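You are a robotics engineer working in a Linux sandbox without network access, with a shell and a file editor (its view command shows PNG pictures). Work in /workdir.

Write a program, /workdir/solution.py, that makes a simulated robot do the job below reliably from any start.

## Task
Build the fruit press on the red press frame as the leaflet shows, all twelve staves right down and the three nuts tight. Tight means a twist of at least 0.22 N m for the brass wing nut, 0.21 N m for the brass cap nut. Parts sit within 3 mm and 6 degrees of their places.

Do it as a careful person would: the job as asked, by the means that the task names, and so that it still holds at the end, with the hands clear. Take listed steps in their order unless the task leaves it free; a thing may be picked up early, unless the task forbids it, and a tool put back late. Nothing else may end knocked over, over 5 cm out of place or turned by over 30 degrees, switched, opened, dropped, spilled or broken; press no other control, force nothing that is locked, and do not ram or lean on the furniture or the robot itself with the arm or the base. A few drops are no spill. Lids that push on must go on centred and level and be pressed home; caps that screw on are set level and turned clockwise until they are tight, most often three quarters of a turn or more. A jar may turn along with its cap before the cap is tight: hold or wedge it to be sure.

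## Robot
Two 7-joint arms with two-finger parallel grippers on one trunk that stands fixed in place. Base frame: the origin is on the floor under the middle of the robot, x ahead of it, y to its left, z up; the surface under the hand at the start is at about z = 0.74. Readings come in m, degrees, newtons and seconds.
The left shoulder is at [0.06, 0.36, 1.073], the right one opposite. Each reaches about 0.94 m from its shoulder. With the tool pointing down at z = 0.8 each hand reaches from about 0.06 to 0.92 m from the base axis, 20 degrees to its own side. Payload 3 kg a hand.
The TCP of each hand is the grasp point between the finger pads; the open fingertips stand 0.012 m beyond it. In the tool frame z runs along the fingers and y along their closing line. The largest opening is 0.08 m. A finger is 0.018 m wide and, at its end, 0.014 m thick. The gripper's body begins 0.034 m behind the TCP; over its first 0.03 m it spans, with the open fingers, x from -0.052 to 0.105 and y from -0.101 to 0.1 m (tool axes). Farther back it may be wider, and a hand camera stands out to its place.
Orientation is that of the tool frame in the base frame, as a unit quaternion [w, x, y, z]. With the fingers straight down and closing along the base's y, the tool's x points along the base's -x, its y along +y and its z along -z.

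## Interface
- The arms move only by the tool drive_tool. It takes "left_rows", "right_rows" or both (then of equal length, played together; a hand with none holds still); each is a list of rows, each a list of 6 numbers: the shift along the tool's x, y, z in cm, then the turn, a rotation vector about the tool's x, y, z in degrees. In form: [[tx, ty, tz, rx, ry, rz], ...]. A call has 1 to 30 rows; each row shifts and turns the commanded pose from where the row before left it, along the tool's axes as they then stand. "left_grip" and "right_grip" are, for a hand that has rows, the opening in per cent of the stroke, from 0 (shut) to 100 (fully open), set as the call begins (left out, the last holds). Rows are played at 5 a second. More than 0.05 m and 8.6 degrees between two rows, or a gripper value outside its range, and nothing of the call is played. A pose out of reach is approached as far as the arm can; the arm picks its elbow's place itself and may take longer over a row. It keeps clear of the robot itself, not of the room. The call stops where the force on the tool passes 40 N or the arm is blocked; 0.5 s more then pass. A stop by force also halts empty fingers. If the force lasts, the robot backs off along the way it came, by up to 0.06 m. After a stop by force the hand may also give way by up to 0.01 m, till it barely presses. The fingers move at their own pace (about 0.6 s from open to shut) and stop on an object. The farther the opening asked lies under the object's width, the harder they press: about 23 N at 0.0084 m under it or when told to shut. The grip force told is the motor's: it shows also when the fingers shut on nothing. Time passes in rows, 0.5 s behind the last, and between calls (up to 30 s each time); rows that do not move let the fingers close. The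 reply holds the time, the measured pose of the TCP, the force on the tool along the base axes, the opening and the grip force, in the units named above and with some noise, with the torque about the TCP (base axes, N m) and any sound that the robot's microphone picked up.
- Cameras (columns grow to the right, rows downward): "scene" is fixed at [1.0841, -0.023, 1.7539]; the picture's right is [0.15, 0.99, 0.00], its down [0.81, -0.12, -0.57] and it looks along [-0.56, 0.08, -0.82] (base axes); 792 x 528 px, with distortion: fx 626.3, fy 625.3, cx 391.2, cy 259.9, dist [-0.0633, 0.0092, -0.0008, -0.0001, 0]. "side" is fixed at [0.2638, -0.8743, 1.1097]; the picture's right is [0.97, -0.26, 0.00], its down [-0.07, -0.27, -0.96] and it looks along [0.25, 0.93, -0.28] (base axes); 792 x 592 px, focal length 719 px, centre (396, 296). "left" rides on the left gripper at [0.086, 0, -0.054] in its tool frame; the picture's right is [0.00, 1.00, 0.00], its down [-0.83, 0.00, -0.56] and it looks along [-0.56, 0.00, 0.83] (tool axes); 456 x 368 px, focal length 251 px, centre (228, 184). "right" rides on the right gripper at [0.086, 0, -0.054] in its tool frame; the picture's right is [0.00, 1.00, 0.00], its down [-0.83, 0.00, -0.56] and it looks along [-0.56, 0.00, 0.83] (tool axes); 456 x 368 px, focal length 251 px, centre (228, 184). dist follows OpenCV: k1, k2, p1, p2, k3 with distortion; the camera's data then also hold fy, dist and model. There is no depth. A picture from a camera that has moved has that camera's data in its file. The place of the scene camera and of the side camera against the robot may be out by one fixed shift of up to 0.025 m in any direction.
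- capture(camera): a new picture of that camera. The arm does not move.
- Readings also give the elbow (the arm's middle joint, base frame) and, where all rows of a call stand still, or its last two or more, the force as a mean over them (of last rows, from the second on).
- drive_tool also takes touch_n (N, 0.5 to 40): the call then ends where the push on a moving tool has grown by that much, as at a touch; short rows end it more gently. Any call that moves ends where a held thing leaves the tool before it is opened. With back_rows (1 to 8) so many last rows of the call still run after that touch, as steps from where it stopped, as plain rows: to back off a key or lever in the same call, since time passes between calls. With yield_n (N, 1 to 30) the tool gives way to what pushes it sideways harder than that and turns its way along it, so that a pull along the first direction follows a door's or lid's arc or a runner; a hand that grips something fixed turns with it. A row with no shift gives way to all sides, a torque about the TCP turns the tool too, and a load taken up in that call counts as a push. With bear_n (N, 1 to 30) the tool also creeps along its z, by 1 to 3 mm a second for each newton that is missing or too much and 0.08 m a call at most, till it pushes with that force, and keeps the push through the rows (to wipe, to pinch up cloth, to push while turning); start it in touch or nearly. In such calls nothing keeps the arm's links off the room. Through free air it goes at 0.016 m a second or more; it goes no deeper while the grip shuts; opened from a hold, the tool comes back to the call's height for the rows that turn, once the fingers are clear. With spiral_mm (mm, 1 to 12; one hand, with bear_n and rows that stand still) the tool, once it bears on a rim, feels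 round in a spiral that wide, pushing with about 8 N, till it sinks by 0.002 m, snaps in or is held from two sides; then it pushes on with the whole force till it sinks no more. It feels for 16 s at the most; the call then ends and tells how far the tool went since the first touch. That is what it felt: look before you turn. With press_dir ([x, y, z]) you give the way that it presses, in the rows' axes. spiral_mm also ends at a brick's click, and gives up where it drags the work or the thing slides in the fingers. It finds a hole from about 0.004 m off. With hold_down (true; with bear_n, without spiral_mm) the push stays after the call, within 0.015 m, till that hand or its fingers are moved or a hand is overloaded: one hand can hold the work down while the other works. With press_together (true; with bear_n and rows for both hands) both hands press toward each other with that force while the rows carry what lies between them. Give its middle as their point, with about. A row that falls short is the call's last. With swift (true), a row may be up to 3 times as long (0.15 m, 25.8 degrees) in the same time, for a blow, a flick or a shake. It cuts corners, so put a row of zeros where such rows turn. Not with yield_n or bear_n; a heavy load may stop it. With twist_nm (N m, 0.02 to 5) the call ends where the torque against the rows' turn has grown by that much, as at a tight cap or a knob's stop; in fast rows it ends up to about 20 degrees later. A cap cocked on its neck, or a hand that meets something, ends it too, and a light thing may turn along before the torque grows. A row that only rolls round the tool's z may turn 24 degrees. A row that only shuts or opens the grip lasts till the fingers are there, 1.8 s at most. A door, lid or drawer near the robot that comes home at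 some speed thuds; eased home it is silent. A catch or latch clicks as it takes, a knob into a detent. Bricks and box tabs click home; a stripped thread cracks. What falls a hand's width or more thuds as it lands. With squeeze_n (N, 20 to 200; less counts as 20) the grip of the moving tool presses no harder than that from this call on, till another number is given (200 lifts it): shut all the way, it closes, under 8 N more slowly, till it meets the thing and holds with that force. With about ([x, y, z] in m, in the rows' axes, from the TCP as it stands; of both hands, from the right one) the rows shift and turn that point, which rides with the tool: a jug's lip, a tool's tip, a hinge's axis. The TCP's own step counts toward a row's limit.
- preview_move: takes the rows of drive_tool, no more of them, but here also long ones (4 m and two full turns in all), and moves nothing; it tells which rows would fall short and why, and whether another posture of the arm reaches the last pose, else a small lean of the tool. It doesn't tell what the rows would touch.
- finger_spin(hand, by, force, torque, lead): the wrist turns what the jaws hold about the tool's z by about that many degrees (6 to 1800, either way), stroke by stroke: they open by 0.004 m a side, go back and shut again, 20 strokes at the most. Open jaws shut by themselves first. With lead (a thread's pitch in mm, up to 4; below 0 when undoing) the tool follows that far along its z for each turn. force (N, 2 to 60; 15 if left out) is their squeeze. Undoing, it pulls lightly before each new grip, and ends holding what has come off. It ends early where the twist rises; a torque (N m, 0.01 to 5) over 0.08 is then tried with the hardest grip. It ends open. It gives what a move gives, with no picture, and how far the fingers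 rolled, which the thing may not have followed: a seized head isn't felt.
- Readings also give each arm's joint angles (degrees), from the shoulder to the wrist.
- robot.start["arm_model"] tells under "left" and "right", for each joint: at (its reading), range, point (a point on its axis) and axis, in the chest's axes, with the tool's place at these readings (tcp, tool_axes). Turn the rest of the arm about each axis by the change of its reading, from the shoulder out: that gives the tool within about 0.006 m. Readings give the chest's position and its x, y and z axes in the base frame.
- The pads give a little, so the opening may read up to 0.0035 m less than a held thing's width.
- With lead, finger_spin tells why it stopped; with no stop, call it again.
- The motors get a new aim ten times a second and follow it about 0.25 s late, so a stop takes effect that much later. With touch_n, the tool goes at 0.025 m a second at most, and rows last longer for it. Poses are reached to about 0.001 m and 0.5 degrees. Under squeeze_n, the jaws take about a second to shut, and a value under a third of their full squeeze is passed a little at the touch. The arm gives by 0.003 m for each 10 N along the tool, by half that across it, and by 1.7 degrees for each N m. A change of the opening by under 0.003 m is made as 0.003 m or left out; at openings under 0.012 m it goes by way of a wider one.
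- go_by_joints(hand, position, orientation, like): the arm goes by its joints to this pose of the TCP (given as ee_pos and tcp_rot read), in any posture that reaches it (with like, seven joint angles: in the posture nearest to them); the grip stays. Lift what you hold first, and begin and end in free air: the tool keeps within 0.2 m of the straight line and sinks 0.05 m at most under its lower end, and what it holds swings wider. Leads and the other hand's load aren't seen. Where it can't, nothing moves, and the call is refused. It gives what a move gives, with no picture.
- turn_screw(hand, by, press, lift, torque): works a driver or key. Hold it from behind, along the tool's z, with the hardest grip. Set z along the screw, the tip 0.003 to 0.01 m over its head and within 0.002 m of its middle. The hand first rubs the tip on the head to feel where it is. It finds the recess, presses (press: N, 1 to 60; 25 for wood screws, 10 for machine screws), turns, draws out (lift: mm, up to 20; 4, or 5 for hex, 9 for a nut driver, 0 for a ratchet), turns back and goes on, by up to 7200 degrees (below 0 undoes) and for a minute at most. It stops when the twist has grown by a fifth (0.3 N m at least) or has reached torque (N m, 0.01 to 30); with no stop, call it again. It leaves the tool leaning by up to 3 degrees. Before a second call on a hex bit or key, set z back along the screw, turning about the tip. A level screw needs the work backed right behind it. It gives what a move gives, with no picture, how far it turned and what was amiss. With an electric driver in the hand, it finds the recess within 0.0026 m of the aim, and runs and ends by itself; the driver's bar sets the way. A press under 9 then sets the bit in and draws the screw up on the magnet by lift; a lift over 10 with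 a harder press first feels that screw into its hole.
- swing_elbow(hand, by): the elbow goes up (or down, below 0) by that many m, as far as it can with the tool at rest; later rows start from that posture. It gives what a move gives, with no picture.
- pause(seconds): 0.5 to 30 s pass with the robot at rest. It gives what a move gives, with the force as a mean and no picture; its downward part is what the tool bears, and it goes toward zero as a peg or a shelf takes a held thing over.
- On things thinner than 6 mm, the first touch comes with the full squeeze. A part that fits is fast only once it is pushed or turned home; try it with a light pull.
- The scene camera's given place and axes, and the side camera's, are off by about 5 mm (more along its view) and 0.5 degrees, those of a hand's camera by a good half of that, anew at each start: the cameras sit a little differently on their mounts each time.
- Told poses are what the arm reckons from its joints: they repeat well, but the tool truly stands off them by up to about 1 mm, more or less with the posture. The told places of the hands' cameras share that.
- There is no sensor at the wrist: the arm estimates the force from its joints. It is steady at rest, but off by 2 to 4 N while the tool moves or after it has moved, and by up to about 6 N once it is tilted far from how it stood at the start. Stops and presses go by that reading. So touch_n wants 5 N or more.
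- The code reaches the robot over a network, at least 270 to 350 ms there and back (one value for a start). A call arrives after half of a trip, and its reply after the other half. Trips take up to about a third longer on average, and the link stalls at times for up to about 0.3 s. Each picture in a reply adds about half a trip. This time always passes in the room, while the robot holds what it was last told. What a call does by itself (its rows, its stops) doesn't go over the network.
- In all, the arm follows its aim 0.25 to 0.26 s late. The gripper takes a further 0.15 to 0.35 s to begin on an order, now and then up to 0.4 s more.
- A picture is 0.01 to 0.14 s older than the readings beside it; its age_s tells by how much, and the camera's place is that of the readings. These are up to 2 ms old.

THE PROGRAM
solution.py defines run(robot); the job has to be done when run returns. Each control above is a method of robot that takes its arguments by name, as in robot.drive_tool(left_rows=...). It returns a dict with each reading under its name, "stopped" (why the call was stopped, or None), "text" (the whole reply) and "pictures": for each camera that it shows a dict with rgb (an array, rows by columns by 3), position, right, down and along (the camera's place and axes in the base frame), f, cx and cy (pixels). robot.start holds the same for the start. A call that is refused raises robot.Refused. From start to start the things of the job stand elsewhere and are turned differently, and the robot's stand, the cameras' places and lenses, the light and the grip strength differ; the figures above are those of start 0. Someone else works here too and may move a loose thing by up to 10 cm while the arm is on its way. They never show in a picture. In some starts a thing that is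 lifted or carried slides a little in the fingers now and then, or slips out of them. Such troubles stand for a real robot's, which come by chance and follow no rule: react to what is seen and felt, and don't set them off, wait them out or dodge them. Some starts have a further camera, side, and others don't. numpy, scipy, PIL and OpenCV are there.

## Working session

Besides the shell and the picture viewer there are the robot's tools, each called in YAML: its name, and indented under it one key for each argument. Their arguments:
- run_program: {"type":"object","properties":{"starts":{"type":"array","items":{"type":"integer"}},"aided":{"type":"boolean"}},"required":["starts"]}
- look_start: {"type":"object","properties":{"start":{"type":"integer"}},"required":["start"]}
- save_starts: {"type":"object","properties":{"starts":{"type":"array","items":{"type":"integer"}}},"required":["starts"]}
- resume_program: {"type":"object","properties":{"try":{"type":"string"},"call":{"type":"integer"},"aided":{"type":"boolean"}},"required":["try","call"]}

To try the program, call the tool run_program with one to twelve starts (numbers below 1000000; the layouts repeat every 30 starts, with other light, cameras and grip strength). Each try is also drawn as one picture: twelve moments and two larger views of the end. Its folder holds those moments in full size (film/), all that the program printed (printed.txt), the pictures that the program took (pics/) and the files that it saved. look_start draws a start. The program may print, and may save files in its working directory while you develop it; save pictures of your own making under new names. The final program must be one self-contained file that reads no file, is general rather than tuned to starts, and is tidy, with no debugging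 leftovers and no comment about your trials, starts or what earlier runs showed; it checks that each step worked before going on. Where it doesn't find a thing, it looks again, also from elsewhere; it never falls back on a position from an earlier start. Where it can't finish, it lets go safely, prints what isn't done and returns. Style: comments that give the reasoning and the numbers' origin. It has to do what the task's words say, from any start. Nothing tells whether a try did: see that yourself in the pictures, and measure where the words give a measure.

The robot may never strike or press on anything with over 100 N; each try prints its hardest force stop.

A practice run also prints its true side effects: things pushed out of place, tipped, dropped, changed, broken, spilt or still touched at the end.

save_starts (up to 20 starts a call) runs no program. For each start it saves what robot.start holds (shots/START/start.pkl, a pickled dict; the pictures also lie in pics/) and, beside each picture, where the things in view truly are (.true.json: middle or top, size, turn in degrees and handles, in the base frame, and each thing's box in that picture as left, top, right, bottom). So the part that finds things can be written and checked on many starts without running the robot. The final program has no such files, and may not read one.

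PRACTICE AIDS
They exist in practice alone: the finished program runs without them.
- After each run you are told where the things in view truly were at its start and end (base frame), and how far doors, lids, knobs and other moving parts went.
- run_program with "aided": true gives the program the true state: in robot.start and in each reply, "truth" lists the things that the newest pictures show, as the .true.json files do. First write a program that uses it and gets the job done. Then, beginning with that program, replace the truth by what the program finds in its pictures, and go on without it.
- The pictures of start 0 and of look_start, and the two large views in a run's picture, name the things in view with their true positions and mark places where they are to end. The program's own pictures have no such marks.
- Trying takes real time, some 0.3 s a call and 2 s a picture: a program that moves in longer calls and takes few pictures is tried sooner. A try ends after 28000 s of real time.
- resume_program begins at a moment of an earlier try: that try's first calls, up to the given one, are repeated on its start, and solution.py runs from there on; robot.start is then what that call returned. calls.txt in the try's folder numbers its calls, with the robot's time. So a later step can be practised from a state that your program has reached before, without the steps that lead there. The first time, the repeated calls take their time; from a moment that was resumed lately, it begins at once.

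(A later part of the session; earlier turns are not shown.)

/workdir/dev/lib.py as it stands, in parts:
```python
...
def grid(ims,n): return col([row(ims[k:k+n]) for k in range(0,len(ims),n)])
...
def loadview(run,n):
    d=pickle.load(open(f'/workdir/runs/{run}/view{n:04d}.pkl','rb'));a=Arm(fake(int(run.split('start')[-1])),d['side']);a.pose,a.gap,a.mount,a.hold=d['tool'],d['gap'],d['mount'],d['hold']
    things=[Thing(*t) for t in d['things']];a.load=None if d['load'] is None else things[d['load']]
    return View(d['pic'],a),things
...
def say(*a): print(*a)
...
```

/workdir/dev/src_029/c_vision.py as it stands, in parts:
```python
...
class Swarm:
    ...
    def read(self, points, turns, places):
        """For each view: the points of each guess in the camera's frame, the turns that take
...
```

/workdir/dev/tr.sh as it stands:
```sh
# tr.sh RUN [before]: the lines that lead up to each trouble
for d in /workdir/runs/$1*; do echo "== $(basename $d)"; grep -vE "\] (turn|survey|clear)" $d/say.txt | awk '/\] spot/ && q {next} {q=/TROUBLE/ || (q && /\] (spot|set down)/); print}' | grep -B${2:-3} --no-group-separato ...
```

```bash
cd /workdir; sh dev/tr.sh 029 3 | cut -c1-170 | head -150
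```

```text
== 029_start30
[443 1009s] pick wing nut right 1.27/1.58 rough True lean 0 yaw 93 -> 135 tilt 90 -> 90 
[446 1021s] spot wing nut ['0.73/0.90', '0.74/0.89'] [-0.1 0.3 -0.7 0. -0.2 0. ]
[449 1029s] grasp [-0.5 0. -0.2] gap 0.0 of 0.0109 [-2.3 0. -1.1] 19.4
[451 1034s] TROUBLE the wing nut could not be gripped
[486 1112s] pick wing nut right 1.15/1.55 rough True lean 0 yaw 38 -> 135 tilt 90 -> 90 
[489 1126s] spot wing nut ['0.72/0.48', '0.73/0.47'] [ 0.7 1.2 0.3 0.1 -0.9 17. ]
[492 1134s] grasp [-0.4 0.2 -0.1] gap 0.0 of 0.0109 [-1.5 0.3 -0.3] 13.4
[494 1139s] TROUBLE the wing nut could not be gripped
== 029_start33
[51 136s] pick stave left 0.02/0.04 lean 0 yaw -90 -> -105 tilt 0 -> 0 
[54 141s] spot stave ['0.86/0.93'] [-0.8 0. -0. 0. 0. 0. ]
[57 148s] grasp [-0.3 0.3 1.1] gap 0.0097 of 0.0100 [1.3 0.6 4.1] 32.0
[58 150s] TROUBLE the stave slipped out of the left hand
[486 1110s] pick wing nut right 0.24/0.40 lean 48 yaw 5 -> 135 tilt 90 -> 22 
[489 1116s] spot wing nut ['0.78/0.90', '0.78/0.90'] [ -0. 0.1 0.2 0. 0.3 -17. ]
[492 1124s] grasp [-0.6 0.3 0.7] gap 0.0396 of 0.0412 [-0.7 0.1 0.7] 31.5
[494 1130s] TROUBLE the right hand was stopped on its way: stopped in row 18 (right hand): the held thing left the tool; the commanded pose is now the
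== 029_start35
== 029_start36
== 029_start37
== 029_start41
[196 498s] pick stave left 0.34/0.39 lean 0 yaw -90 -> -45 tilt 0 -> 0 
[199 503s] spot stave ['0.69/0.50', '0.53/0.00', '0.20/0.12'] [-0.3 0. 0.2 -0. 0. -0.1]
[202 510s] grasp [ 0.4 0.5 -0.4] gap 0.0101 of 0.0100 [-1.7 0.8 1.8] 22.4
[203 512s] TROUBLE the stave slipped out of the left hand
[268 666s] pick stave right 0.03/0.41 lean 0 yaw 90 -> 15 tilt 0 -> 0 
[271 672s] spot stave ['0.81/0.84'] [ 0.2 -0.3 0.1 0. 0. 0.9]
[274 679s] grasp [ 1.1 -0.1 -0. ] gap 0.0101 of 0.0100 [-0.5 -0.8 0.5] 21.5
[275 681s] TROUBLE the stave slipped out of the right hand
== 029_start42
[387 974s] lowered [-0.3 -0. 0.2 -0.2 0. 0.2] [0.8 0.5 0.6] tool changed by as much as was as
[389 983s] started wing nut turned 235 z 7.21 risen 0.00 [0.1 0.3 0.5] tool changed by as much as was as
[394 991s] inspect wing nut [-0.3 0.8 -0.2 -0. -0. 90.5] e0.72 c0.17
[394 991s] TROUBLE the wing nut is not in its place
[549 1436s] guess wing nut [ -0.5 122.8 224.9] tilt 1 0.78/0.84
[559 1461s] close 5 [ -0.2 125. 226.6] tilt 0 0.82/0.54
[568 1487s] inspect wing nut [-0.4 0.7 -0.1 -0. -0. 87.7] e0.81 c0.14
[568 1487s] TROUBLE the wing nut is not in its place
[719 1917s] guess wing nut [ -0.4 123.2 225.1] tilt 1 0.76/0.83
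[729 1941s] close 5 [ -0.2 124.8 226.1] tilt 0 0.84/0.54
[737 1966s] inspect wing nut [-0.2 0.6 -0.2 -0. -0. 87.8] e0.81 c0.11
[737 1966s] TROUBLE the wing nut is not in its place
[873 2337s] guess wing nut [ -0.4 124.6 225.9] tilt 2 0.75/0.83
[883 2361s] close 5 [ -0.1 124.8 226.4] tilt 0 0.79/0.53
[891 2386s] inspect wing nut [-0.3 0.6 -0.2 0. 0. 87.3] e0.76 c0.08
[891 2386s] TROUBLE the wing nut is not in its place
[1006 2701s] guess wing nut [ -0.2 123.8 225.6] tilt 1 0.79/0.85
[1016 2726s] close 5 [ 0.2 125. 226.5] tilt 1 0.83/0.52
[1024 2749s] inspect wing nut [-0.2 0.6 -0.3 -0. -0. 87.8] e0.74 c0.14
[1024 2749s] TROUBLE the wing nut is not in its place
[1168 3148s] guess wing nut [ -0.3 124. 226. ] tilt 1 0.72/0.85
[1178 3172s] close 5 [ -0.1 124.9 226.1] tilt 1 0.82/0.54
[1186 3196s] inspect wing nut [-0.4 0.1 -0.1 0. 0. 88.1] e0.69 c0.10
[1186 3196s] TROUBLE the wing nut is not in its place
[1318 3550s] guess wing nut [ -0.2 124. 225.8] tilt 2 0.74/0.85
[1328 3575s] close 5 [ -0.4 125.1 226.4] tilt 0 0.77/0.53
[1336 3598s] inspect wing nut [-0.1 0.5 -0.1 -0. -0. 87.8] e0.75 c0.11
[1336 3598s] TROUBLE the wing nut is not in its place
== 029_start44
[327 834s] aim [0.1 0.6 0.2] [0.1 0.4 0.4] 0.66 47
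[329 840s] lowered [-0. 0.3 1. 0.1 0.1 0.2] [ 0.2 -0.6 -1.4] tool changed by as much as was as
[332 844s] inspect collar [ 0. 0.8 0.5 0. -0. -0.3] e0.62 c0.47
[332 844s] TROUBLE no hand can take the collar to its seat
[358 898s] TROUBLE no hand can take the collar to its seat
[382 949s] TROUBLE no hand can take the collar to its seat
[406 1000s] TROUBLE no hand can take the collar to its seat
== 029_start46
[269 639s] pick collar right 0.53/1.49 lean 0 yaw 0 -> 90 tilt 0 -> 0 
[273 648s] spot collar ['0.73/0.55', '0.73/0.55', '0.06/0.20'] [ 0.3 0.2 0.1 0. -0. 8. ]
[276 654s] grasp [-0.3 -0.4 -0.2] gap 0.0216 of 0.0240 [-2.6 -1.4 1.3] 29.5
[277 656s] TROUBLE the collar slipped out of the right hand
== 029_start47
[370 959s] grasp [-0.4 -0.1 -0.3] gap 0.0211 of 0.0239 [-0.9 2.8 -0.1] 38.3
[374 968s] hold collar [ 12.3 0.4 -4.6 1.4 -25.2 1.7] match 0.55 0.60 gap 0.0211
[374 968s] landing 0.92 tilt 73 lean 26
[377 976s] TROUBLE the collar slipped out of the right hand
[439 1121s] pick wing nut right 0.27/0.43 lean 48 yaw 47 -> 180 tilt 90 -> 22 
[441 1128s] spot wing nut ['0.68/0.89', '0.69/0.89'] [-0.4 0.1 -0.2 -0. -0.3 17. ]
[444 1135s] grasp [-0.5 0.2 -0.5] gap 0.0394 of 0.0412 [-2.2 1.9 0.4] 37.6
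[446 1140s] TROUBLE the wing nut slipped out of the right hand
[763 1804s] pick cap nut right 0.16/0.17 lean 0 yaw 38 -> 72 tilt 0 -> 0 
[769 1817s] spot cap nut ['0.73/0.87'] [ 1. -0.4 -0.5 -0. 0. 5.4]
[772 1824s] grasp [-0.4 0.5 -0.2] gap 0.0267 of 0.0275 [-0.8 1.2 1.3] 38.0
[773 1826s] TROUBLE the cap nut slipped out of the right hand
== 029_start48
[96 248s] pick stave left 0.01/0.40 lean 0 yaw -90 -> -15 tilt 0 -> 0 
[99 255s] spot stave ['0.83/0.82'] [-0.5 0.2 0.1 -0. 0.1 0.4]
[102 262s] grasp [-0. 0.5 0.3] gap 0.01 of 0.0100 [0. 1.1 2.6] 43.1
[103 264s] TROUBLE the stave slipped out of the left hand
[490 1176s] pick wing nut left 1.33/1.57 rough True lean 0 yaw 13 -> -45 tilt 90 -> 90 
[494 1194s] spot wing nut ['0.82/0.85', '0.81/0.85'] [ 0.5 -0.2 0.2 -0. -0.5 0. ]
[497 1202s] grasp [0.5 0.4 0.5] gap 0.0 of 0.0109 [ 0.8 -1.1 2.1] 33.6
[499 1207s] TROUBLE the wing nut could not be gripped
[524 1256s] guess wing nut [-214. -58. 8.] tilt 90 0.75/0.78
[540 1305s] close 5 [-214.5 -57.6 8.1] tilt 90 0.76/0.78
[540 1305s] pick wing nut left 0.26/0.55 lean 48 yaw -92 -> -45 tilt 90 -> 22 
[541 1315s] TROUBLE the left hand fell short of its goal
[729 1726s] pick cap nut right 0.81/0.91 rough True lean 34 yaw 5 -> 0 tilt 0 -> 22 
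[733 1765s] spot cap nut ['0.63/0.91'] [-0. -0.7 -0.3 0. 0. 0.5]
[736 1772s] grasp [ 0.1 0.1 -0.1] gap 0.0266 of 0.0264 [ 0.3 0.2 -0.4] 42.8
[738 1776s] TROUBLE the cap nut slipped out of the right hand
[828 1998s] pick cap nut right 1.05/1.13 rough True lean 10 yaw -29 -> 0 tilt 76 -> 22 
[830 2009s] spot cap nut ['0.66/0.88'] [ 0.6 -0.2 -0.3 -0.6 -1.1 -0.3]
[833 2016s] grasp [ 0.3 -0.5 -0. ] gap 0.0278 of 0.0288 [1.9 0.1 1.8] 43.5
[835 2020s] TROUBLE the cap nut slipped out of the right hand
== 029_start49
[187 441s] pick stave right 0.06/0.41 lean 0 yaw 90 -> 15 tilt 0 -> 0 
[190 448s] spot stave ['0.73/0.82'] [ 0.6 -0.4 -0. -0. 0. -0.4]
[193 456s] grasp [-0.3 -0.2 0.1] gap 0.0097 of 0.0100 [-0.3 0.1 2.2] 25.2
[195 459s] TROUBLE the stave slipped out of the right hand
[481 1074s] pick wing nut right 1.37/1.61 lean 48 yaw -121 -> 135 tilt 90 -> 22 
[484 1086s] spot wing nut ['0.77/0.90', '0.77/0.90'] [-0.8 0.4 -1.5 0. 1.9 -0. ]
[487 1093s] grasp [0. 0.1 0.5] gap 0.0407 of 0.0412 [3.2 1.7 3.4] 25.0
[492 1106s] TROUBLE a move was refused: it found no way there; nothing moved
[1180 2871s] close 5 [ 59.3 -200.4 14.7] tilt 93 0.80/0.00
[1180 2871s] guess wing nut [-98. 210.6 19.6] tilt 94 0.65/0.12
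[1190 2898s] close 4 [-145. 213.4 6.4] tilt 86 0.68/0.00
[1190 2898s] TROUBLE the wing nut was not found
[1961 4873s] close 5 [ -87.9 -209.7 18.8] tilt 90 0.69/0.09
[1961 4873s] guess wing nut [-142.1 -194.4 10.3] tilt 123 0.83/0.00
[1974 4907s] close 5 [-132.1 -200.8 13.8] tilt 93 0.60/0.00
[1974 4907s] TROUBLE the wing nut was not found
[2743 6935s] close 5 [-133.9 239.1 203.6] tilt 94 0.64/0.02
[2743 6935s] guess wing nut [ -89.6 -205.8 15.8] tilt 88 0.54/0.15
[2749 6955s] close 3 [ -92.3 -206.5 19.7] tilt 96 0.48/0.09
[2749 6955s] TROUBLE the wing nut was not found
[3466 8767s] close 5 [-153.5 242.5 211.6] tilt 20 0.77/0.00
[3466 8767s] guess wing nut [ 28.2 -193.9 9.1] tilt 123 0.91/0.00
[3480 8808s] close 5 [ 1.5 -200.6 12.2] tilt 92 0.82/0.00
[3480 8808s] TROUBLE the wing nut was not found
```

```bash
cd /workdir; pgrep -af cov.py; for f in /tmp/c_*.txt; do echo "== $f"; cut -c1-150 $f; done
```

```text
== /tmp/c_cage_table.txt
0 [-189  -10    0] tilt 90 hd 173 cpu 6 ok p0.9 p0.0 !! joint end left None [0.554 0.391 1.02
1 [152 275   0] tilt 90 hd 22 cpu 9 FAIL no hand can take the cage to its seat[178. 372.  77.] d1.5
2 [160 -75   0] tilt 90 hd 62 cpu 8 ok p0.7 p0.0
3 [-173  -88    0] tilt 0 hd 0 cpu 2 ok p0.2
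4 [ 144 -122    0] tilt 90 hd -39 cpu 5 ok p0.8 p0.0
5 [-188   43    0] tilt 90 hd -13 cpu 5 ok p0.7 p0.0
6 [165 278   0] tilt 90 hd -15 cpu 14 ok d1.6 p2.6 p0.4 p0.0
7 [-181   -9    0] tilt 0 hd 0 cpu 3 ok p0.2
8 [ 144 -141    0] tilt 90 hd 29 cpu 8 FAIL no hand can take the cage to its seat[ 213. -181.   77.] d2.4
9 [ 141 -127    0] tilt 90 hd 85 cpu 3 ok p1.6 p0.0
11 [149 266   0] tilt 90 hd -44 cpu 10 ok p2.4 p0.5 p0.0
== /tmp/c_cap_table.txt
0 [139 212   0] tilt 180 hd 106 cpu 15 ok p1.9 p1.8 p1.1 p0.0
1 [152 275   0] tilt 82 hd 22 cpu 10 ok p1.4 p1.0 p0.7
2 [-123  148    0] tilt 82 hd -129 cpu 20 ok p1.6 p1.2 p0.0
3 [-105  169    0] tilt 0 hd 0 cpu 1 ok p1.0
4 [ -57 -269    0] tilt 82 hd -26 cpu 14 ok p1.6 p1.0 p0.0
5 [101 -83   0] tilt 0 hd 0 cpu 10 ok p1.0 p0.0
6 [ -66 -109    0] tilt 0 hd 0 cpu 10 ok p1.0 p0.0
7 [133 -65   0] tilt 0 hd 0 cpu 12 ok p0.9 p0.1
8 [ 165 -229    0] tilt 0 hd 0 cpu 7 ok p0.7 p0.0
9 [ 141 -127    0] tilt 82 hd 85 cpu 16 ok p1.6 p1.1 p0.0
11 [144  38   0] tilt 82 hd -109 cpu 3 FAIL no hand can take the cap nut to its seat[144.  38.  13.]
== /tmp/c_collar_plate.txt
0 [ -5 -36 155] tilt 0 hd 0 cpu 10 FAIL no hand can take the collar to its seat[ -5. -36. 159.]
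1 [-12  30 155] tilt 0 hd 0 cpu 10 FAIL no hand can take the collar to its seat[-12.  30. 159.]
2 [-14  45 155] tilt 0 hd 0 cpu 7 FAIL no hand can take the collar to its seat[-14.  45. 159.]
3 [  4  47 155] tilt 0 hd 0 cpu 9 FAIL no hand can take the collar to its seat[  4.  47. 159.]
4 [-24 -19 155] tilt 0 hd 0 cpu 14 ok p4.4 p0.0
5 [ 13 -33 155] tilt 0 hd 0 cpu 12 FAIL no hand can take the collar to its seat[ 13. -33. 159.]
== /tmp/c_collar_table.txt
0 [-175 -236    0] tilt 0 hd 0 cpu 2 ok p0.5
1 [-138   90    0] tilt 0 hd 0 cpu 2 ok p0.2
2 [ 103 -174    0] tilt 0 hd 0 cpu 9 ok p2.6 p0.0
3 [-132  -33    0] tilt 0 hd 0 cpu 9 ok p1.5 p0.7
4 [161 176   0] tilt 0 hd 0 cpu 4 ok p0.6 p0.0
5 [  45 -126    0] tilt 0 hd 0 cpu 2 FAIL no hand can take the collar to its seat[  45. -126.    4.]
6 [-140  170    0] tilt 0 hd 0 cpu 2 ok p0.1
7 [89 87  0] tilt 0 hd 0 cpu 7 ok p1.4 p0.0
8 [ -75 -252    0] tilt 0 hd 0 cpu 5 ok p0.7 p0.0
9 [141 127   0] tilt 0 hd 0 cpu 11 ok p0.6 p0.0
11 [-165  275    0] tilt 0 hd 0 cpu 2 ok p0.6
== /tmp/c_collar_tray.txt
0 [52 71 45] tilt 0 hd 0 cpu 3 FAIL no hand can take the collar to its seat[52. 71. 49.]
1 [-33  81  45] tilt 0 hd 0 cpu 2 FAIL no hand can take the collar to its seat[-33.  81.  49.]
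2 [ 74 -60  45] tilt 0 hd 0 cpu 3 FAIL no hand can take the collar to its seat[ 74. -60.  49.]
3 [-69  57  45] tilt 0 hd 0 cpu 2 FAIL no hand can take the collar to its seat[-69.  57.  49.]
4 [-67 -54  45] tilt 0 hd 0 cpu 2 FAIL no hand can take the collar to its seat[-67. -54.  49.]
5 [ 32 -84  45] tilt 0 hd 0 cpu 2 FAIL no hand can take the collar to its seat[ 32. -84.  49.]
6 [35 82 45] tilt 0 hd 0 cpu 2 FAIL no hand can take the collar to its seat[35. 82. 49.]
7 [-30  92  45] tilt 0 hd 0 cpu 3 FAIL no hand can take the collar to its seat[-30.  92.  49.]
== /tmp/c_handle_table.txt
0 [-169  -44    0] tilt 0 hd 0 cpu 1 ok p0.5
1 [152 275   0] tilt 0 hd 0 cpu 1 ok p0.7
2 [-151  -59    0] tilt 0 hd 0 cpu 1 ok p0.9
3 [160  91   0] tilt 0 hd 0 cpu 1 FAIL no hand can take the handle to its seat[160.  91.   6.]
4 [164 281   0] tilt 0 hd 0 cpu 1 ok p0.2
5 [101 -83   0] tilt 0 hd 0 cpu 6 ok p1.1 p0.0
6 [116 284   0] tilt 0 hd 0 cpu 1 ok p0.2
7 [-90 129   0] tilt 0 hd 0 cpu 4 ok p0.6 p0.0
8 [ 165 -229    0] tilt 0 hd 0 cpu 1 ok p0.8
9 [  92 -286    0] tilt 0 hd 0 cpu 1 ok p0.2
11 [-112   58    0] tilt 0 hd 0 cpu 7 ok p0.8 p0.0
== /tmp/c_stave_table.txt
11 [-165  275    0] tilt 90 hd -136 cpu 3 ok p0.7 p0.0
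12 [-122 -101    0] tilt 90 hd 83 cpu 4 ok p1.2 p0.0
13 [-189 -286    0] tilt 90 hd 103 cpu 12 ok p1.8 p0.5 p0.0
14 [ 83 100   0] tilt 90 hd -88 cpu 9 ok p3.3 p0.5 p0.0
15 [  71 -289    0] tilt 90 hd 165 cpu 6 ok p0.6 p0.0
16 [ 161 -262    0] tilt 90 hd -14 cpu 8 ok p1.3 p0.5 p0.4
17 [137 -90   0] tilt 90 hd 62 cpu 8 ok d2.7 p1.5 p0.0
Traceback (most recent call last):
  File "/workdir/dev/cov.py", line 24, in <module>
    LOG.clear();t0=time.time();s,r,t,p=setup(seed);ti=tilt_of(t.pose);yw=np.degrees(np.arctan2(t.pose[1,2],t.pose[0,2]))
                                       ~~~~~^^^^^^
  File "/workdir/dev/cov.py", line 10, in setup
    s.give_seats();order=['cage','stave','head','collar','wing nut','handle','cap nut'];t=s.all_of(kind)[rng.integers(len(s.all_of(kind)))]
    ~~~~~~~~~~~~^^
  File "/workdir/src/h_press.py", line 68, in give_seats
    for k, seat in zip(*optimize.linear_sum_assignment(ways)):
                        ~~~~~~~~~~~~~~~~~~~~~~~~~~~~~~^^^^^^
ValueError: expected a matrix (2-D array), got a 1 array
== /tmp/c_wing_table.txt
0 [-175 -236    0] tilt 90 hd -121 cpu 14 ok p1.6 p0.2 p0.0
1 [-138  -90    0] tilt 90 hd 62 cpu 11 ok p1.3 p1.1 p0.0
2 [ -49 -100    0] tilt 90 hd 94 cpu 4 FAIL no hand can take the wing nut to its sea[ -49. -101.    8.]
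3 [-132   33    0] tilt 0 hd 0 cpu 7 ok p0.7 p0.0
4 [ 161 -176    0] tilt 0 hd 0 cpu 23 ok p0.6 p0.0
5 [  45 -126    0] tilt 0 hd 0 cpu 14 ok p1.9 p0.0
6 [93 60  0] tilt 0 hd 0 cpu 47 ok p1.8 p0.0
7 [89 87  0] tilt 90 hd -136 cpu 67 ok p2.3 p0.3 p0.1
8 [-56 139   0] tilt 0 hd 0 cpu 30 ok p1.1 p0.0
9 [141 127   0] tilt 0 hd 0 cpu 31 ok p0.8 p0.1
11 [-165  275    0] tilt 90 hd 134 cpu 17 ok p1.5 p0.3 p0.0
== /tmp/c_wing_tray.txt
0 [44 87 45] tilt 90 hd 105 cpu 3 FAIL no hand can take the wing nut to its sea[44. 86. 53.]
1 [-68 -66  45] tilt 90 hd 131 cpu 2 FAIL no hand can take the wing nut to its sea[-68. -67.  53.]
2 [-26 -84  45] tilt 90 hd -127 cpu 2 FAIL no hand can take the wing nut to its sea[-26. -84.  53.]
3 [ 8 95 45] tilt 90 hd 120 cpu 2 FAIL no hand can take the wing nut to its sea[ 8. 95. 53.]
4 [ 84 -34  45] tilt 0 hd 0 cpu 3 FAIL no hand can take the wing nut to its sea[ 84. -34.  57.]
5 [ 9 87 45] tilt 90 hd -99 cpu 5 FAIL no hand can take the wing nut to its sea[ 9. 87. 53.]
6 [-95  31  45] tilt 90 hd -123 cpu 2 FAIL no hand can take the wing nut to its sea[-95.  31.  53.]
7 [ 76 -57  45] tilt 90 hd -9 cpu 3 FAIL no hand can take the wing nut to its sea[ 76. -57.  53.]
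```

```bash
cd /workdir; cat dev/lib.py; cat dev/zo.py; grep -E "survey|clear|calib" runs/029_start44/say.txt | cut -c1-200; echo; sed -n '/^\[481 /,/^\[560 /p' runs/029_start49/say.txt | cut -c1-170 | head -30; sed -n '487,503p' runs/029_start49/log.txt | cut -c1-330
```

```text
import pickle,sys,glob,time,os,json
for _f in sorted(glob.glob('/workdir/src/[a-z]_*.py')): exec(compile(open(_f).read(),_f,'exec'))
np.set_printoptions(precision=3,suppress=True,linewidth=200)
class R: pass
def fake(s):
    r=R();r.start=pickle.load(open(f'/workdir/shots/{s%30}/start.pkl','rb'));return r
def survey(d):
    c,out,truth=pickle.load(open(d+'/views.pkl','rb'));r=fake(int(d.split('start')[-1]));arms={h:Arm(r,h) for h in('left','right')};vs=[]
    for h,pose,gap,pic in out:
        a=arms[h];a.pose=pose;a.gap=gap;vs.append(View(pic,a))
    return c,arms,vs,truth
def row(ims):
    h=max(i.shape[0] for i in ims);return np.hstack([cv2.copyMakeBorder(i,0,h-i.shape[0],0,4,0) for i in ims])
def col(ims):
    w=max(i.shape[1] for i in ims);return np.vstack([cv2.copyMakeBorder(i,0,4,0,w-i.shape[1],0) for i in ims])
def grid(ims,n): return col([row(ims[k:k+n]) for k in range(0,len(ims),n)])
def draw(v,things,at=None,size=None,scale=2,fingers=False,text='',block=None,gamma=1,dot=8):
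    size=size or v.image.shape[1::-1]
    o=np.zeros(2) if at is None else np.round(v.pixels(apply(inv(v.camera),at))-np.array(size)/2)
    im=cv2.warpAffine(v.image[...,::-1].copy(),np.array([[scale,0,-o[0]*scale],[0,scale,-o[1]*scale]],float),(int(size[0]*scale),int(size[1]*scale)),flags=cv2.INTER_CUBIC)
    im=(255*(np.clip(im,0,255)/255.)**gamma).astype('u1');B=v.blockers(things if block is None else block)
    for sh,T in v.blockers(things)[0 if fingers else 1:]:
        P,_=v.edges(sh,T,B if sh is not v.fingers else [])
        for q in (v.pixels(apply(T,P))-o)*scale: cv2.circle(im,tuple(int(a) for a in np.round(q*8)),dot,(0,255,0),-1,cv2.LINE_AA,3)
    cv2.putText(im,text,(2,14),0,.45,(0,255,255),1);return im
def loadview(run,n):
    d=pickle.load(open(f'/workdir/runs/{run}/view{n:04d}.pkl','rb'));a=Arm(fake(int(run.split('start')[-1])),d['side']);a.pose,a.gap,a.mount,a.hold=d['tool'],d['gap'],d['mount'],d['hold']
    things=[Thing(*t) for t in d['things']];a.load=None if d['load'] is None else things[d['load']]
    return View(d['pic'],a),things
def views(run): return [int(f[-8:-4]) for f in sorted(glob.glob(f'/workdir/runs/{run}/view0*.pkl'))]
def mmdeg(T): return np.r_[place_of(T)/MM,rotvec_of(T)]
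def say(*a): print(*a)
def loadstate(run,n=None):
    f=sorted(glob.glob(f'/workdir/runs/{run}*/state*.pkl'))[-1] if n is None else glob.glob(f'/workdir/runs/{run}*/state{n:04d}.pkl')[0]
    d=pickle.load(open(f,'rb'));r=R();r.start=d['start'];shop=Press(r);shop.things=[]
    for t in d['things']:
        o=Thing(t['kind'],t['pose']); t.pop('rating',0); o.__dict__.update(t); shop.things.append(o)
    shop.frame=shop.things[d['frame']]; shop.table=d['table']; shop.active=shop.arms[d['active']=='right']
    for a,(m,h,l,r) in zip(shop.arms,d['arms']):
        a.mount,a.hold,a.load=m,h,None if l is None else shop.things[l]; a.read(r)
    return shop
def blame(s,arm,pose,gap,thing,lifts=(0,.02,.05)):
    q=arm.natural(pose)
    if q is None: return 'reach'
    P,r=arm.balls(pose,q,gap,False);c=[(round(min(clearance(P+l*Z,r,[t]) for l in lifts)*1000,1),t.kind) for t in s.others(thing)]
    return sorted(c)[:2],round(arm.slack(q)),round(((P[:,2]-r).min()-s.table)*1000,1)
def layout(n):
    s=Press(fake(n));s.things=[Thing(*t) for t in pickle.load(open('/workdir/dev/layouts.pkl','rb'))[n] if t[1][0,3]>.05];s.frame=s.things[2];return s
def advance(s,stage):
    cage,head=s.all_of('cage')[0],s.all_of('head')[0]
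    if stage>=1: cage.pose=s.frame.pose@at_mm(z=45)@turn(Z*90)
    if stage>=2:
        for k,t in enumerate(s.all_of('stave')): t.pose=cage.pose@turn(Z*(15+30*k))@at_mm(x=66)
    if stage>=3: head.pose=s.frame.pose@at_mm(z=142)@turn(Z*90)
def table_of(T): return Thing('surround',[t for t in T if t.kind=='frame'][0].pose,'fixed')
def surveyed(run):
    n=int(sorted(glob.glob(f'/workdir/runs/{run}/state*.pkl'))[0][-8:-4]);s=loadstate(run,n);V=[loadview(run,k)[0] for k in views(run) if k<=n]
    for v in V: v.arm.mount=s.arms[v.arm.side=='right'].mount
    return s,V
"""zo.py run cols scale w h zoff n...  (zoom with overlay)"""
exec(open('/workdir/dev/lib.py').read())
run=os.path.basename(glob.glob('/workdir/runs/'+sys.argv[1]+'*')[0]);ims=[]
for n in (list(map(int,sys.argv[7:])) or views(run)):
    v,T=loadview(run,n);ims.append(draw(v,T,at=apply(v.tool,(0,0,float(sys.argv[6])*MM)),size=(int(sys.argv[4]),int(sys.argv[5])),scale=float(sys.argv[3]),text=str(n),dot=5))
cv2.imwrite('/workdir/v/s.png',grid(ims,int(sys.argv[2])))
[25 50s] calibrated [599.5 -99.3 740.3] 0.15 0.79 10
[25 50s] survey head [(array([ -80., -331.]), 0.84)] True
[25 50s] survey cage [(array([ 97., 438.]), 0.67)] True
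[25 50s] survey handle [(array([-138.,  449.]), 0.57), (array([ 22., 177.]), 0.36), (array([-25., 178.]), 0.35)] True
[25 50s] survey cap nut [(array([-180., -455.]), 0.72), (array([-190., -124.]), 0.46), (array([-180.,   12.]), 0.41)] True
[25 50s] survey wing nut [(array([-187.,   15.]), 0.75), (array([-192., -122.]), 0.75), (array([ 319., -692.]), 0.33)] False
[25 50s] survey wing nut [(array([-192., -122.]), 0.75), (array([ 319., -692.]), 0.33), (array([ 252., -702.]), 0.33)] False
[25 50s] survey collar [(array([-119.,   54.]), 0.82), (array([113.,  66.]), 0.72), (array([-260.,  299.]), 0.27)] True
[25 50s] survey collar [(array([113.,  66.]), 0.72), (array([-262.,  335.]), 0.3), (array([-260.,  299.]), 0.27)] True
[25 50s] clear? collar later 0.94 False
[25 50s] clear? collar later inf False
[25 50s] clear? wing nut later 0.35 False
[25 50s] clear? wing nut later 0.52 False
[25 50s] clear? cap nut later 0.07 False
[232 570s] clear? collar later 0.94 False
[232 570s] clear? collar later inf False
[232 570s] clear? wing nut later 0.35 False
[232 570s] clear? wing nut later 0.52 False
[232 570s] clear? cap nut later 0.05 False

[481 1074s] inspect wing nut [ -0.4 0.2 -0. -0. -0.1 123.4] e0.80 c0.64
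[481 1074s] pick wing nut right 1.37/1.61 rough False slant False lean 48 yaw -121 -> 135 tilt 90 -> 22 
[484 1086s] spot wing nut ['0.77/0.90', '0.77/0.90'] [-0.8 0.4 -1.5 0. 1.9 -0. ]
[487 1093s] grasp [0. 0.1 0.5] gap 0.0407 of 0.0412 [3.2 1.7 3.4] 25.0
[492 1106s] TROUBLE a move was refused: it found no way there; nothing moved
[518 1158s] spot handle ['0.53/0.51'] [-0.2 1. -0.8 0. 0. 0.1]
[518 1158s] spot cap nut ['0.74/0.82'] [-0. 0.1 0.3 -0. 0. 1. ]
[518 1158s] guess wing nut [-87.2 220.9 17.9] tilt 79 0.55/0.12
[530 1192s] close 5 [-48.3 221. 13.6] tilt 73 0.64/0.09
[530 1192s] guess wing nut [-50.7 218.5 14.9] tilt 110 0.54/0.21
[537 1218s] close 4 [-50. 217.7 12.7] tilt 112 0.62/0.09
[537 1218s] guess wing nut [ 96.7 -215.7 12.7] tilt 101 0.90/0.00
[547 1252s] close 4 [ 91.8 -201.2 13.2] tilt 92 0.82/0.00
[554 1267s] guess wing nut [ 43.5 -214.6 17.6] tilt 89 0.51/0.44
[566 1292s] close 5 [ -4.9 -200.5 14.6] tilt 88 0.79/0.02
[566 1292s] guess wing nut [ 1. -214.4 17.1] tilt 88 0.50/0.29
[577 1321s] close 5 [ -4.5 -200.2 11.8] tilt 89 0.80/0.00
[577 1321s] guess wing nut [ -92. -211.1 14.1] tilt 103 0.40/0.34
[585 1345s] close 4 [ -40.6 -210. 17.2] tilt 78 0.48/0.10
[592 1362s] guess wing nut [-100.1 210.3 17.6] tilt 85 0.52/0.19
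[604 1388s] close 4 [-98.5 210.3 14.2] tilt 100 0.57/0.11
[604 1388s] guess wing nut [ -14.9 -207.4 44.2] tilt 128 0.67/0.34
[614 1418s] close 5 [ 35.7 -200.7 9.2] tilt 88 0.80/0.00
[614 1418s] guess wing nut [ -2.1 219.1 12.4] tilt 98 0.54/0.11
[617 1430s] guess wing nut [ 50.2 214. 29.4] tilt 85 0.48/0.29
[632 1464s] close 5 [ 98.8 222.2 12.5] tilt 109 0.56/0.00
[632 1464s] guess wing nut [ 95.3 216.2 25.4] tilt 77 0.46/0.26
[644 1494s] close 5 [ 49.6 209.8 18.8] tilt 75 0.50/0.02
[644 1494s] guess wing nut [ 47.7 188.9 17.7] tilt 63 0.43/0.08
[652 1512s] guess wing nut [-54.4 221.3 14.1] tilt 54 0.54/0.28
487 1093.2 drive_tool {'right_grip': 0.0, 'right_rows': 5} [0.4033, -0.277, 0.7561] gap 0.0407 F [3.2, 1.7, 3.4] T [-0.47, 0.54, 0.06] None | []
488 1094.5 drive_tool {'right_rows': 3} [0.4025, -0.2768, 0.7865] gap 0.0407 F [2.1, 2.3, 1.8] T [-0.45, 0.41, -0.16] None | []
489 1101.4 drive_tool {'right_rows': 30} [0.4245, -0.5071, 0.9144] gap 0.0407 F [0.7, 1.6, 2.2] T [-0.22, 0.13, 0.01] None | []
490 1104.2 drive_tool {'right_rows': 10} [0.431, -0.5835, 0.9147] gap 0.0407 F [0.6, 1.7, 1.7] T [-0.34, 0.07, -0.03] None | []
491 1105.7 swing_elbow {'hand': 'right', 'by': 0.3} [0.4316, -0.5832, 0.9149] gap 0.0407 F [0.9, 0.3, 0.7] T [-0.13, 0.14, -0.11] None | []
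493 1109.4 drive_tool {'right_rows': 30} [0.4223, -0.4869, 0.9212] gap 0.0 F [0.2, -0.3, 2.1] T [-0.1, 0.14, 0.0] stopped in row 13 (right hand): the held thing left the tool; the commanded pose is now the measured one | ['heard: thud']
494 1111.3 drive_tool {'right_grip': 15.0, 'right_rows': 5} [0.4222, -0.4873, 0.9212] gap 0.012 F [0.3, -0.5, 2.5] T [-0.1, 0.15, -0.01] None | ['heard: thud, thud, thud, thud']
495 1113.3 drive_tool {'right_rows': 6} [0.4223, -0.4873, 0.971] gap 0.012 F [0.7, 1.0, 1.2] T [-0.26, 0.06, -0.1] None | []
496 1116.2 drive_tool {'right_rows': 10} [0.4198, -0.5798, 1.1499] gap 0.012 F [-0.3, 0.5, 0.2] T [-0.11, -0.03, -0.07] None | []
497 1118.0 swing_elbow {'hand': 'right', 'by': 0.3} [0.4196, -0.5802, 1.1506] gap 0.012 F [-0.5, 0.6, 0.7] T [-0.15, -0.15, -0.07] None | []
498 1123.6 go_by_joints {'hand': 'right', 'position': [0.4196, -0.5802, 1.1506], 'orientation': [0.002, 0.0, 1.0, 0.0], 'like': [-31.30352877381813, -24.965780666237055, -0.15749713248994762, 132.60919175773927, 0.11839426848295176, 72.05696830958111, -31.495755950629245]} [0.4196, -0.5808, 1.1512] gap 0.012 F [-1.5, 0.4, 0.2] T
499 1126.9 drive_tool {'left_grip': 100.0, 'left_rows': 12} [0.5813, 0.2001, 1.1228] gap 0.0798 F [2.4, 2.3, -1.6] T [-0.15, 0.3, 0.09] None | []
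500 1128.7 go_by_joints {'hand': 'left', 'position': [0.5813, 0.2001, 1.1228], 'orientation': [-0.214, -0.002, 0.977, 0.0], 'like': [15.417473131383202, 13.75984051012031, -0.9788731814577952, 90.40169537117693, 6.357026796776076, 99.79285993642245, 14.415944918692247]} [0.5811, 0.2002, 1.1227] gap 0.0798 F [4.8, 2.9, -1.2] T [-
501 1128.7 capture {'camera': 'left'} None gap None F None T None None | []
502 1132.0 drive_tool {'left_grip': 100.0, 'left_rows': 10} [0.4907, -0.0905, 1.0562] gap 0.0798 F [3.1, 2.3, 0.2] T [-0.19, 0.2, -0.03] None | []
503 1132.0 capture {'camera': 'left'} None gap None F None T None None | []
504 1135.1 drive_tool {'left_grip': 100.0, 'left_rows': 9} [0.6239, -0.0743, 1.0686] gap 0.0798 F [0.4, 0.1, -0.5] T [0.05, -0.04, -0.16] None | []
```

```bash
cd /workdir; export OMP_NUM_THREADS=1; cat > dev/t23.py <<'E'
exec(open('/workdir/dev/lib.py').read())
ims=[]
for run,n in (('029_start42',394),('029_start42',568),('029_start41',None),('029_start35',None)):
    if n is None:
        n=[int(l[1:].split()[0]) for l in open(f'/workdir/runs/{run}/say.txt') if 'inspect wing' in l][0]
    v,T=loadview(run,n)
    im=v.image[...,::-1].clip(0,255).astype('u1')
    t=v.tints
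    m=(np.dstack([t['wood'],t['brass'],t['red']])*255).astype('u1')
    ims+=[im,m]
cv2.imwrite('/workdir/v/s.png',grid(ims,4))
E
python dev/t23.py; grep -h "inspect" runs/029*/say.txt | awk '{k=$4; e=$(NF-1); c=$NF; sub("e","",e); sub("c","",c); n[k]++; if(!(k in me)||e<me[k])me[k]=e; if(!(k in mc)||c<mc[k])mc[k]=c; r=(e+c)/2; if(!(k in mr)||r<mr[k])mr[k]=r} END{for(k in n)print k,n[k],"min e",me[k],"min c",mc[k],"min r",mr[k]}'; grep -h "inspect \(wing\|cap\|collar\|handle\|head\|cage\)" runs/029*/say.txt runs/026*/say.txt | awk '{print $4,$(NF-1),$NF}' | sort | awk '{printf "%s%s %s; ", ($1!=p?"\n"$1": ":""),$2,$3; p=$1}'
```

```text
cap 20 min e 0.67 min c 0.71 min r 0.71
wing 49 min e 0.69 min c 0.08 min r 0.395
stave 144 min e 0.52 min c 0.61 min r 0.59
cage 12 min e 0.64 min c 0.66 min r 0.655
handle 10 min e 0.72 min c 0.61 min r 0.705
head 12 min e 0.72 min c 0.81 min r 0.765
collar 23 min e 0.62 min c 0.32 min r 0.53

cage: e0.64 c0.67; e0.69 c0.72; e0.71 c0.72; e0.72 c0.75; e0.74 c0.68; e0.77 c0.68; e0.77 c0.69; e0.78 c0.67; e0.80 c0.72; e0.80 c0.73; e0.80 c0.74; e0.81 c0.72; e0.81 c0.72; e0.83 c0.72; e0.84 c0.66; e0.84 c0.72; e0.85 c0.74; e0.85 c0.74; e0.85 c0.76; e0.86 c0.67; e0.88 c0.73; e0.88 c0.74; 
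cap: e0.65 c0.75; e0.66 c0.74; e0.66 c0.91; e0.67 c0.78; e0.67 c0.81; e0.68 c0.87; e0.69 c0.90; e0.70 c0.72; e0.71 c0.80; e0.72 c0.74; e0.72 c0.86; e0.72 c0.90; e0.73 c0.86; e0.73 c0.87; e0.73 c0.88; e0.73 c0.88; e0.74 c0.75; e0.74 c0.75; e0.74 c0.76; e0.74 c0.77; e0.74 c0.82; e0.74 c0.84; e0.74 c0.85; e0.75 c0.73; e0.75 c0.81; e0.75 c0.88; e0.76 c0.72; e0.76 c0.74; e0.76 c0.80; e0.76 c0.82; e0.77 c0.87; e0.77 c0.88; e0.77 c0.89; e0.78 c0.71; e0.78 c0.77; e0.78 c0.91; 
collar: e0.62 c0.47; e0.62 c0.49; e0.68 c0.45; e0.69 c0.51; e0.69 c0.53; e0.69 c0.55; e0.69 c0.58; e0.69 c0.58; e0.70 c0.37; e0.70 c0.52; e0.70 c0.57; e0.71 c0.51; e0.71 c0.51; e0.72 c0.43; e0.72 c0.49; e0.73 c0.42; e0.73 c0.54; e0.74 c0.32; e0.74 c0.50; e0.74 c0.51; e0.74 c0.51; e0.74 c0.60; e0.75 c0.43; e0.75 c0.54; e0.75 c0.55; e0.75 c0.58; e0.75 c0.59; e0.76 c0.45; e0.76 c0.49; e0.76 c0.51; e0.76 c0.55; e0.76 c0.58; e0.78 c0.52; e0.78 c0.60; e0.79 c0.58; e0.80 c0.54; e0.81 c0.58; e0.82 c0.51; e0.83 c0.35; 
handle: e0.72 c0.76; e0.73 c0.75; e0.73 c0.75; e0.75 c0.68; e0.80 c0.61; e0.80 c0.75; e0.80 c0.76; e0.80 c0.78; e0.81 c0.88; e0.83 c0.74; e0.83 c0.76; e0.83 c0.81; e0.84 c0.74; e0.84 c0.75; e0.84 c0.77; e0.84 c0.78; e0.84 c0.78; e0.87 c0.77; 
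head: e0.72 c0.81; e0.77 c0.83; e0.78 c0.82; e0.80 c0.82; e0.81 c0.82; e0.81 c0.82; e0.81 c0.82; e0.82 c0.82; e0.82 c0.82; e0.83 c0.83; e0.84 c0.82; e0.84 c0.82; e0.84 c0.82; e0.84 c0.82; e0.84 c0.82; e0.84 c0.83; e0.85 c0.81; e0.85 c0.83; e0.86 c0.82; e0.86 c0.83; 
wing: e0.69 c0.10; e0.69 c0.66; e0.70 c0.57; e0.71 c0.50; e0.71 c0.54; e0.72 c0.17; e0.72 c0.51; e0.72 c0.52; e0.72 c0.61; e0.72 c0.69; e0.73 c0.53; e0.74 c0.14; e0.74 c0.48; e0.74 c0.52; e0.74 c0.56; e0.74 c0.61; e0.74 c0.61; e0.75 c0.11; e0.75 c0.48; e0.75 c0.56; e0.75 c0.59; e0.75 c0.60; e0.75 c0.61; e0.75 c0.62; e0.76 c0.08; e0.76 c0.44; e0.76 c0.53; e0.76 c0.54; e0.76 c0.56; e0.76 c0.61; e0.76 c0.64; e0.77 c0.42; e0.77 c0.49; e0.77 c0.61; e0.77 c0.61; e0.77 c0.68; e0.78 c0.48; e0.78 c0.51; e0.78 c0.55; e0.78 c0.56; e0.78 c0.60; e0.78 c0.64; e0.78 c0.67; e0.79 c0.60; e0.79 c0.62; e0.79 c0.63; e0.80 c0.44; e0.80 c0.46; e0.80 c0.52; e0.80 c0.52; e0.80 c0.53; e0.80 c0.56; e0.80 c0.59; e0.80 c0.63; e0.80 c0.64; e0.80 c0.66; e0.81 c0.11; e0.81 c0.14; e0.81 c0.18; e0.81 c0.40; e0.81 c0.47; e0.81 c0.50; e0.81 c0.53; e0.81 c0.55; e0.81 c0.62; e0.81 c0.64; e0.82 c0.49; e0.82 c0.59; e0.83 c0.33; e0.83 c0.59; e0.83 c0.65; e0.84 c0.46; e0.84 c0.50; e0.84 c0.51; e0.84 c0.60; e0.84 c0.61; e0.84 c0.61; e0.85 c0.51; e0.85 c0.62; e0.86 c0.45; e0.86 c0.62; 
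```

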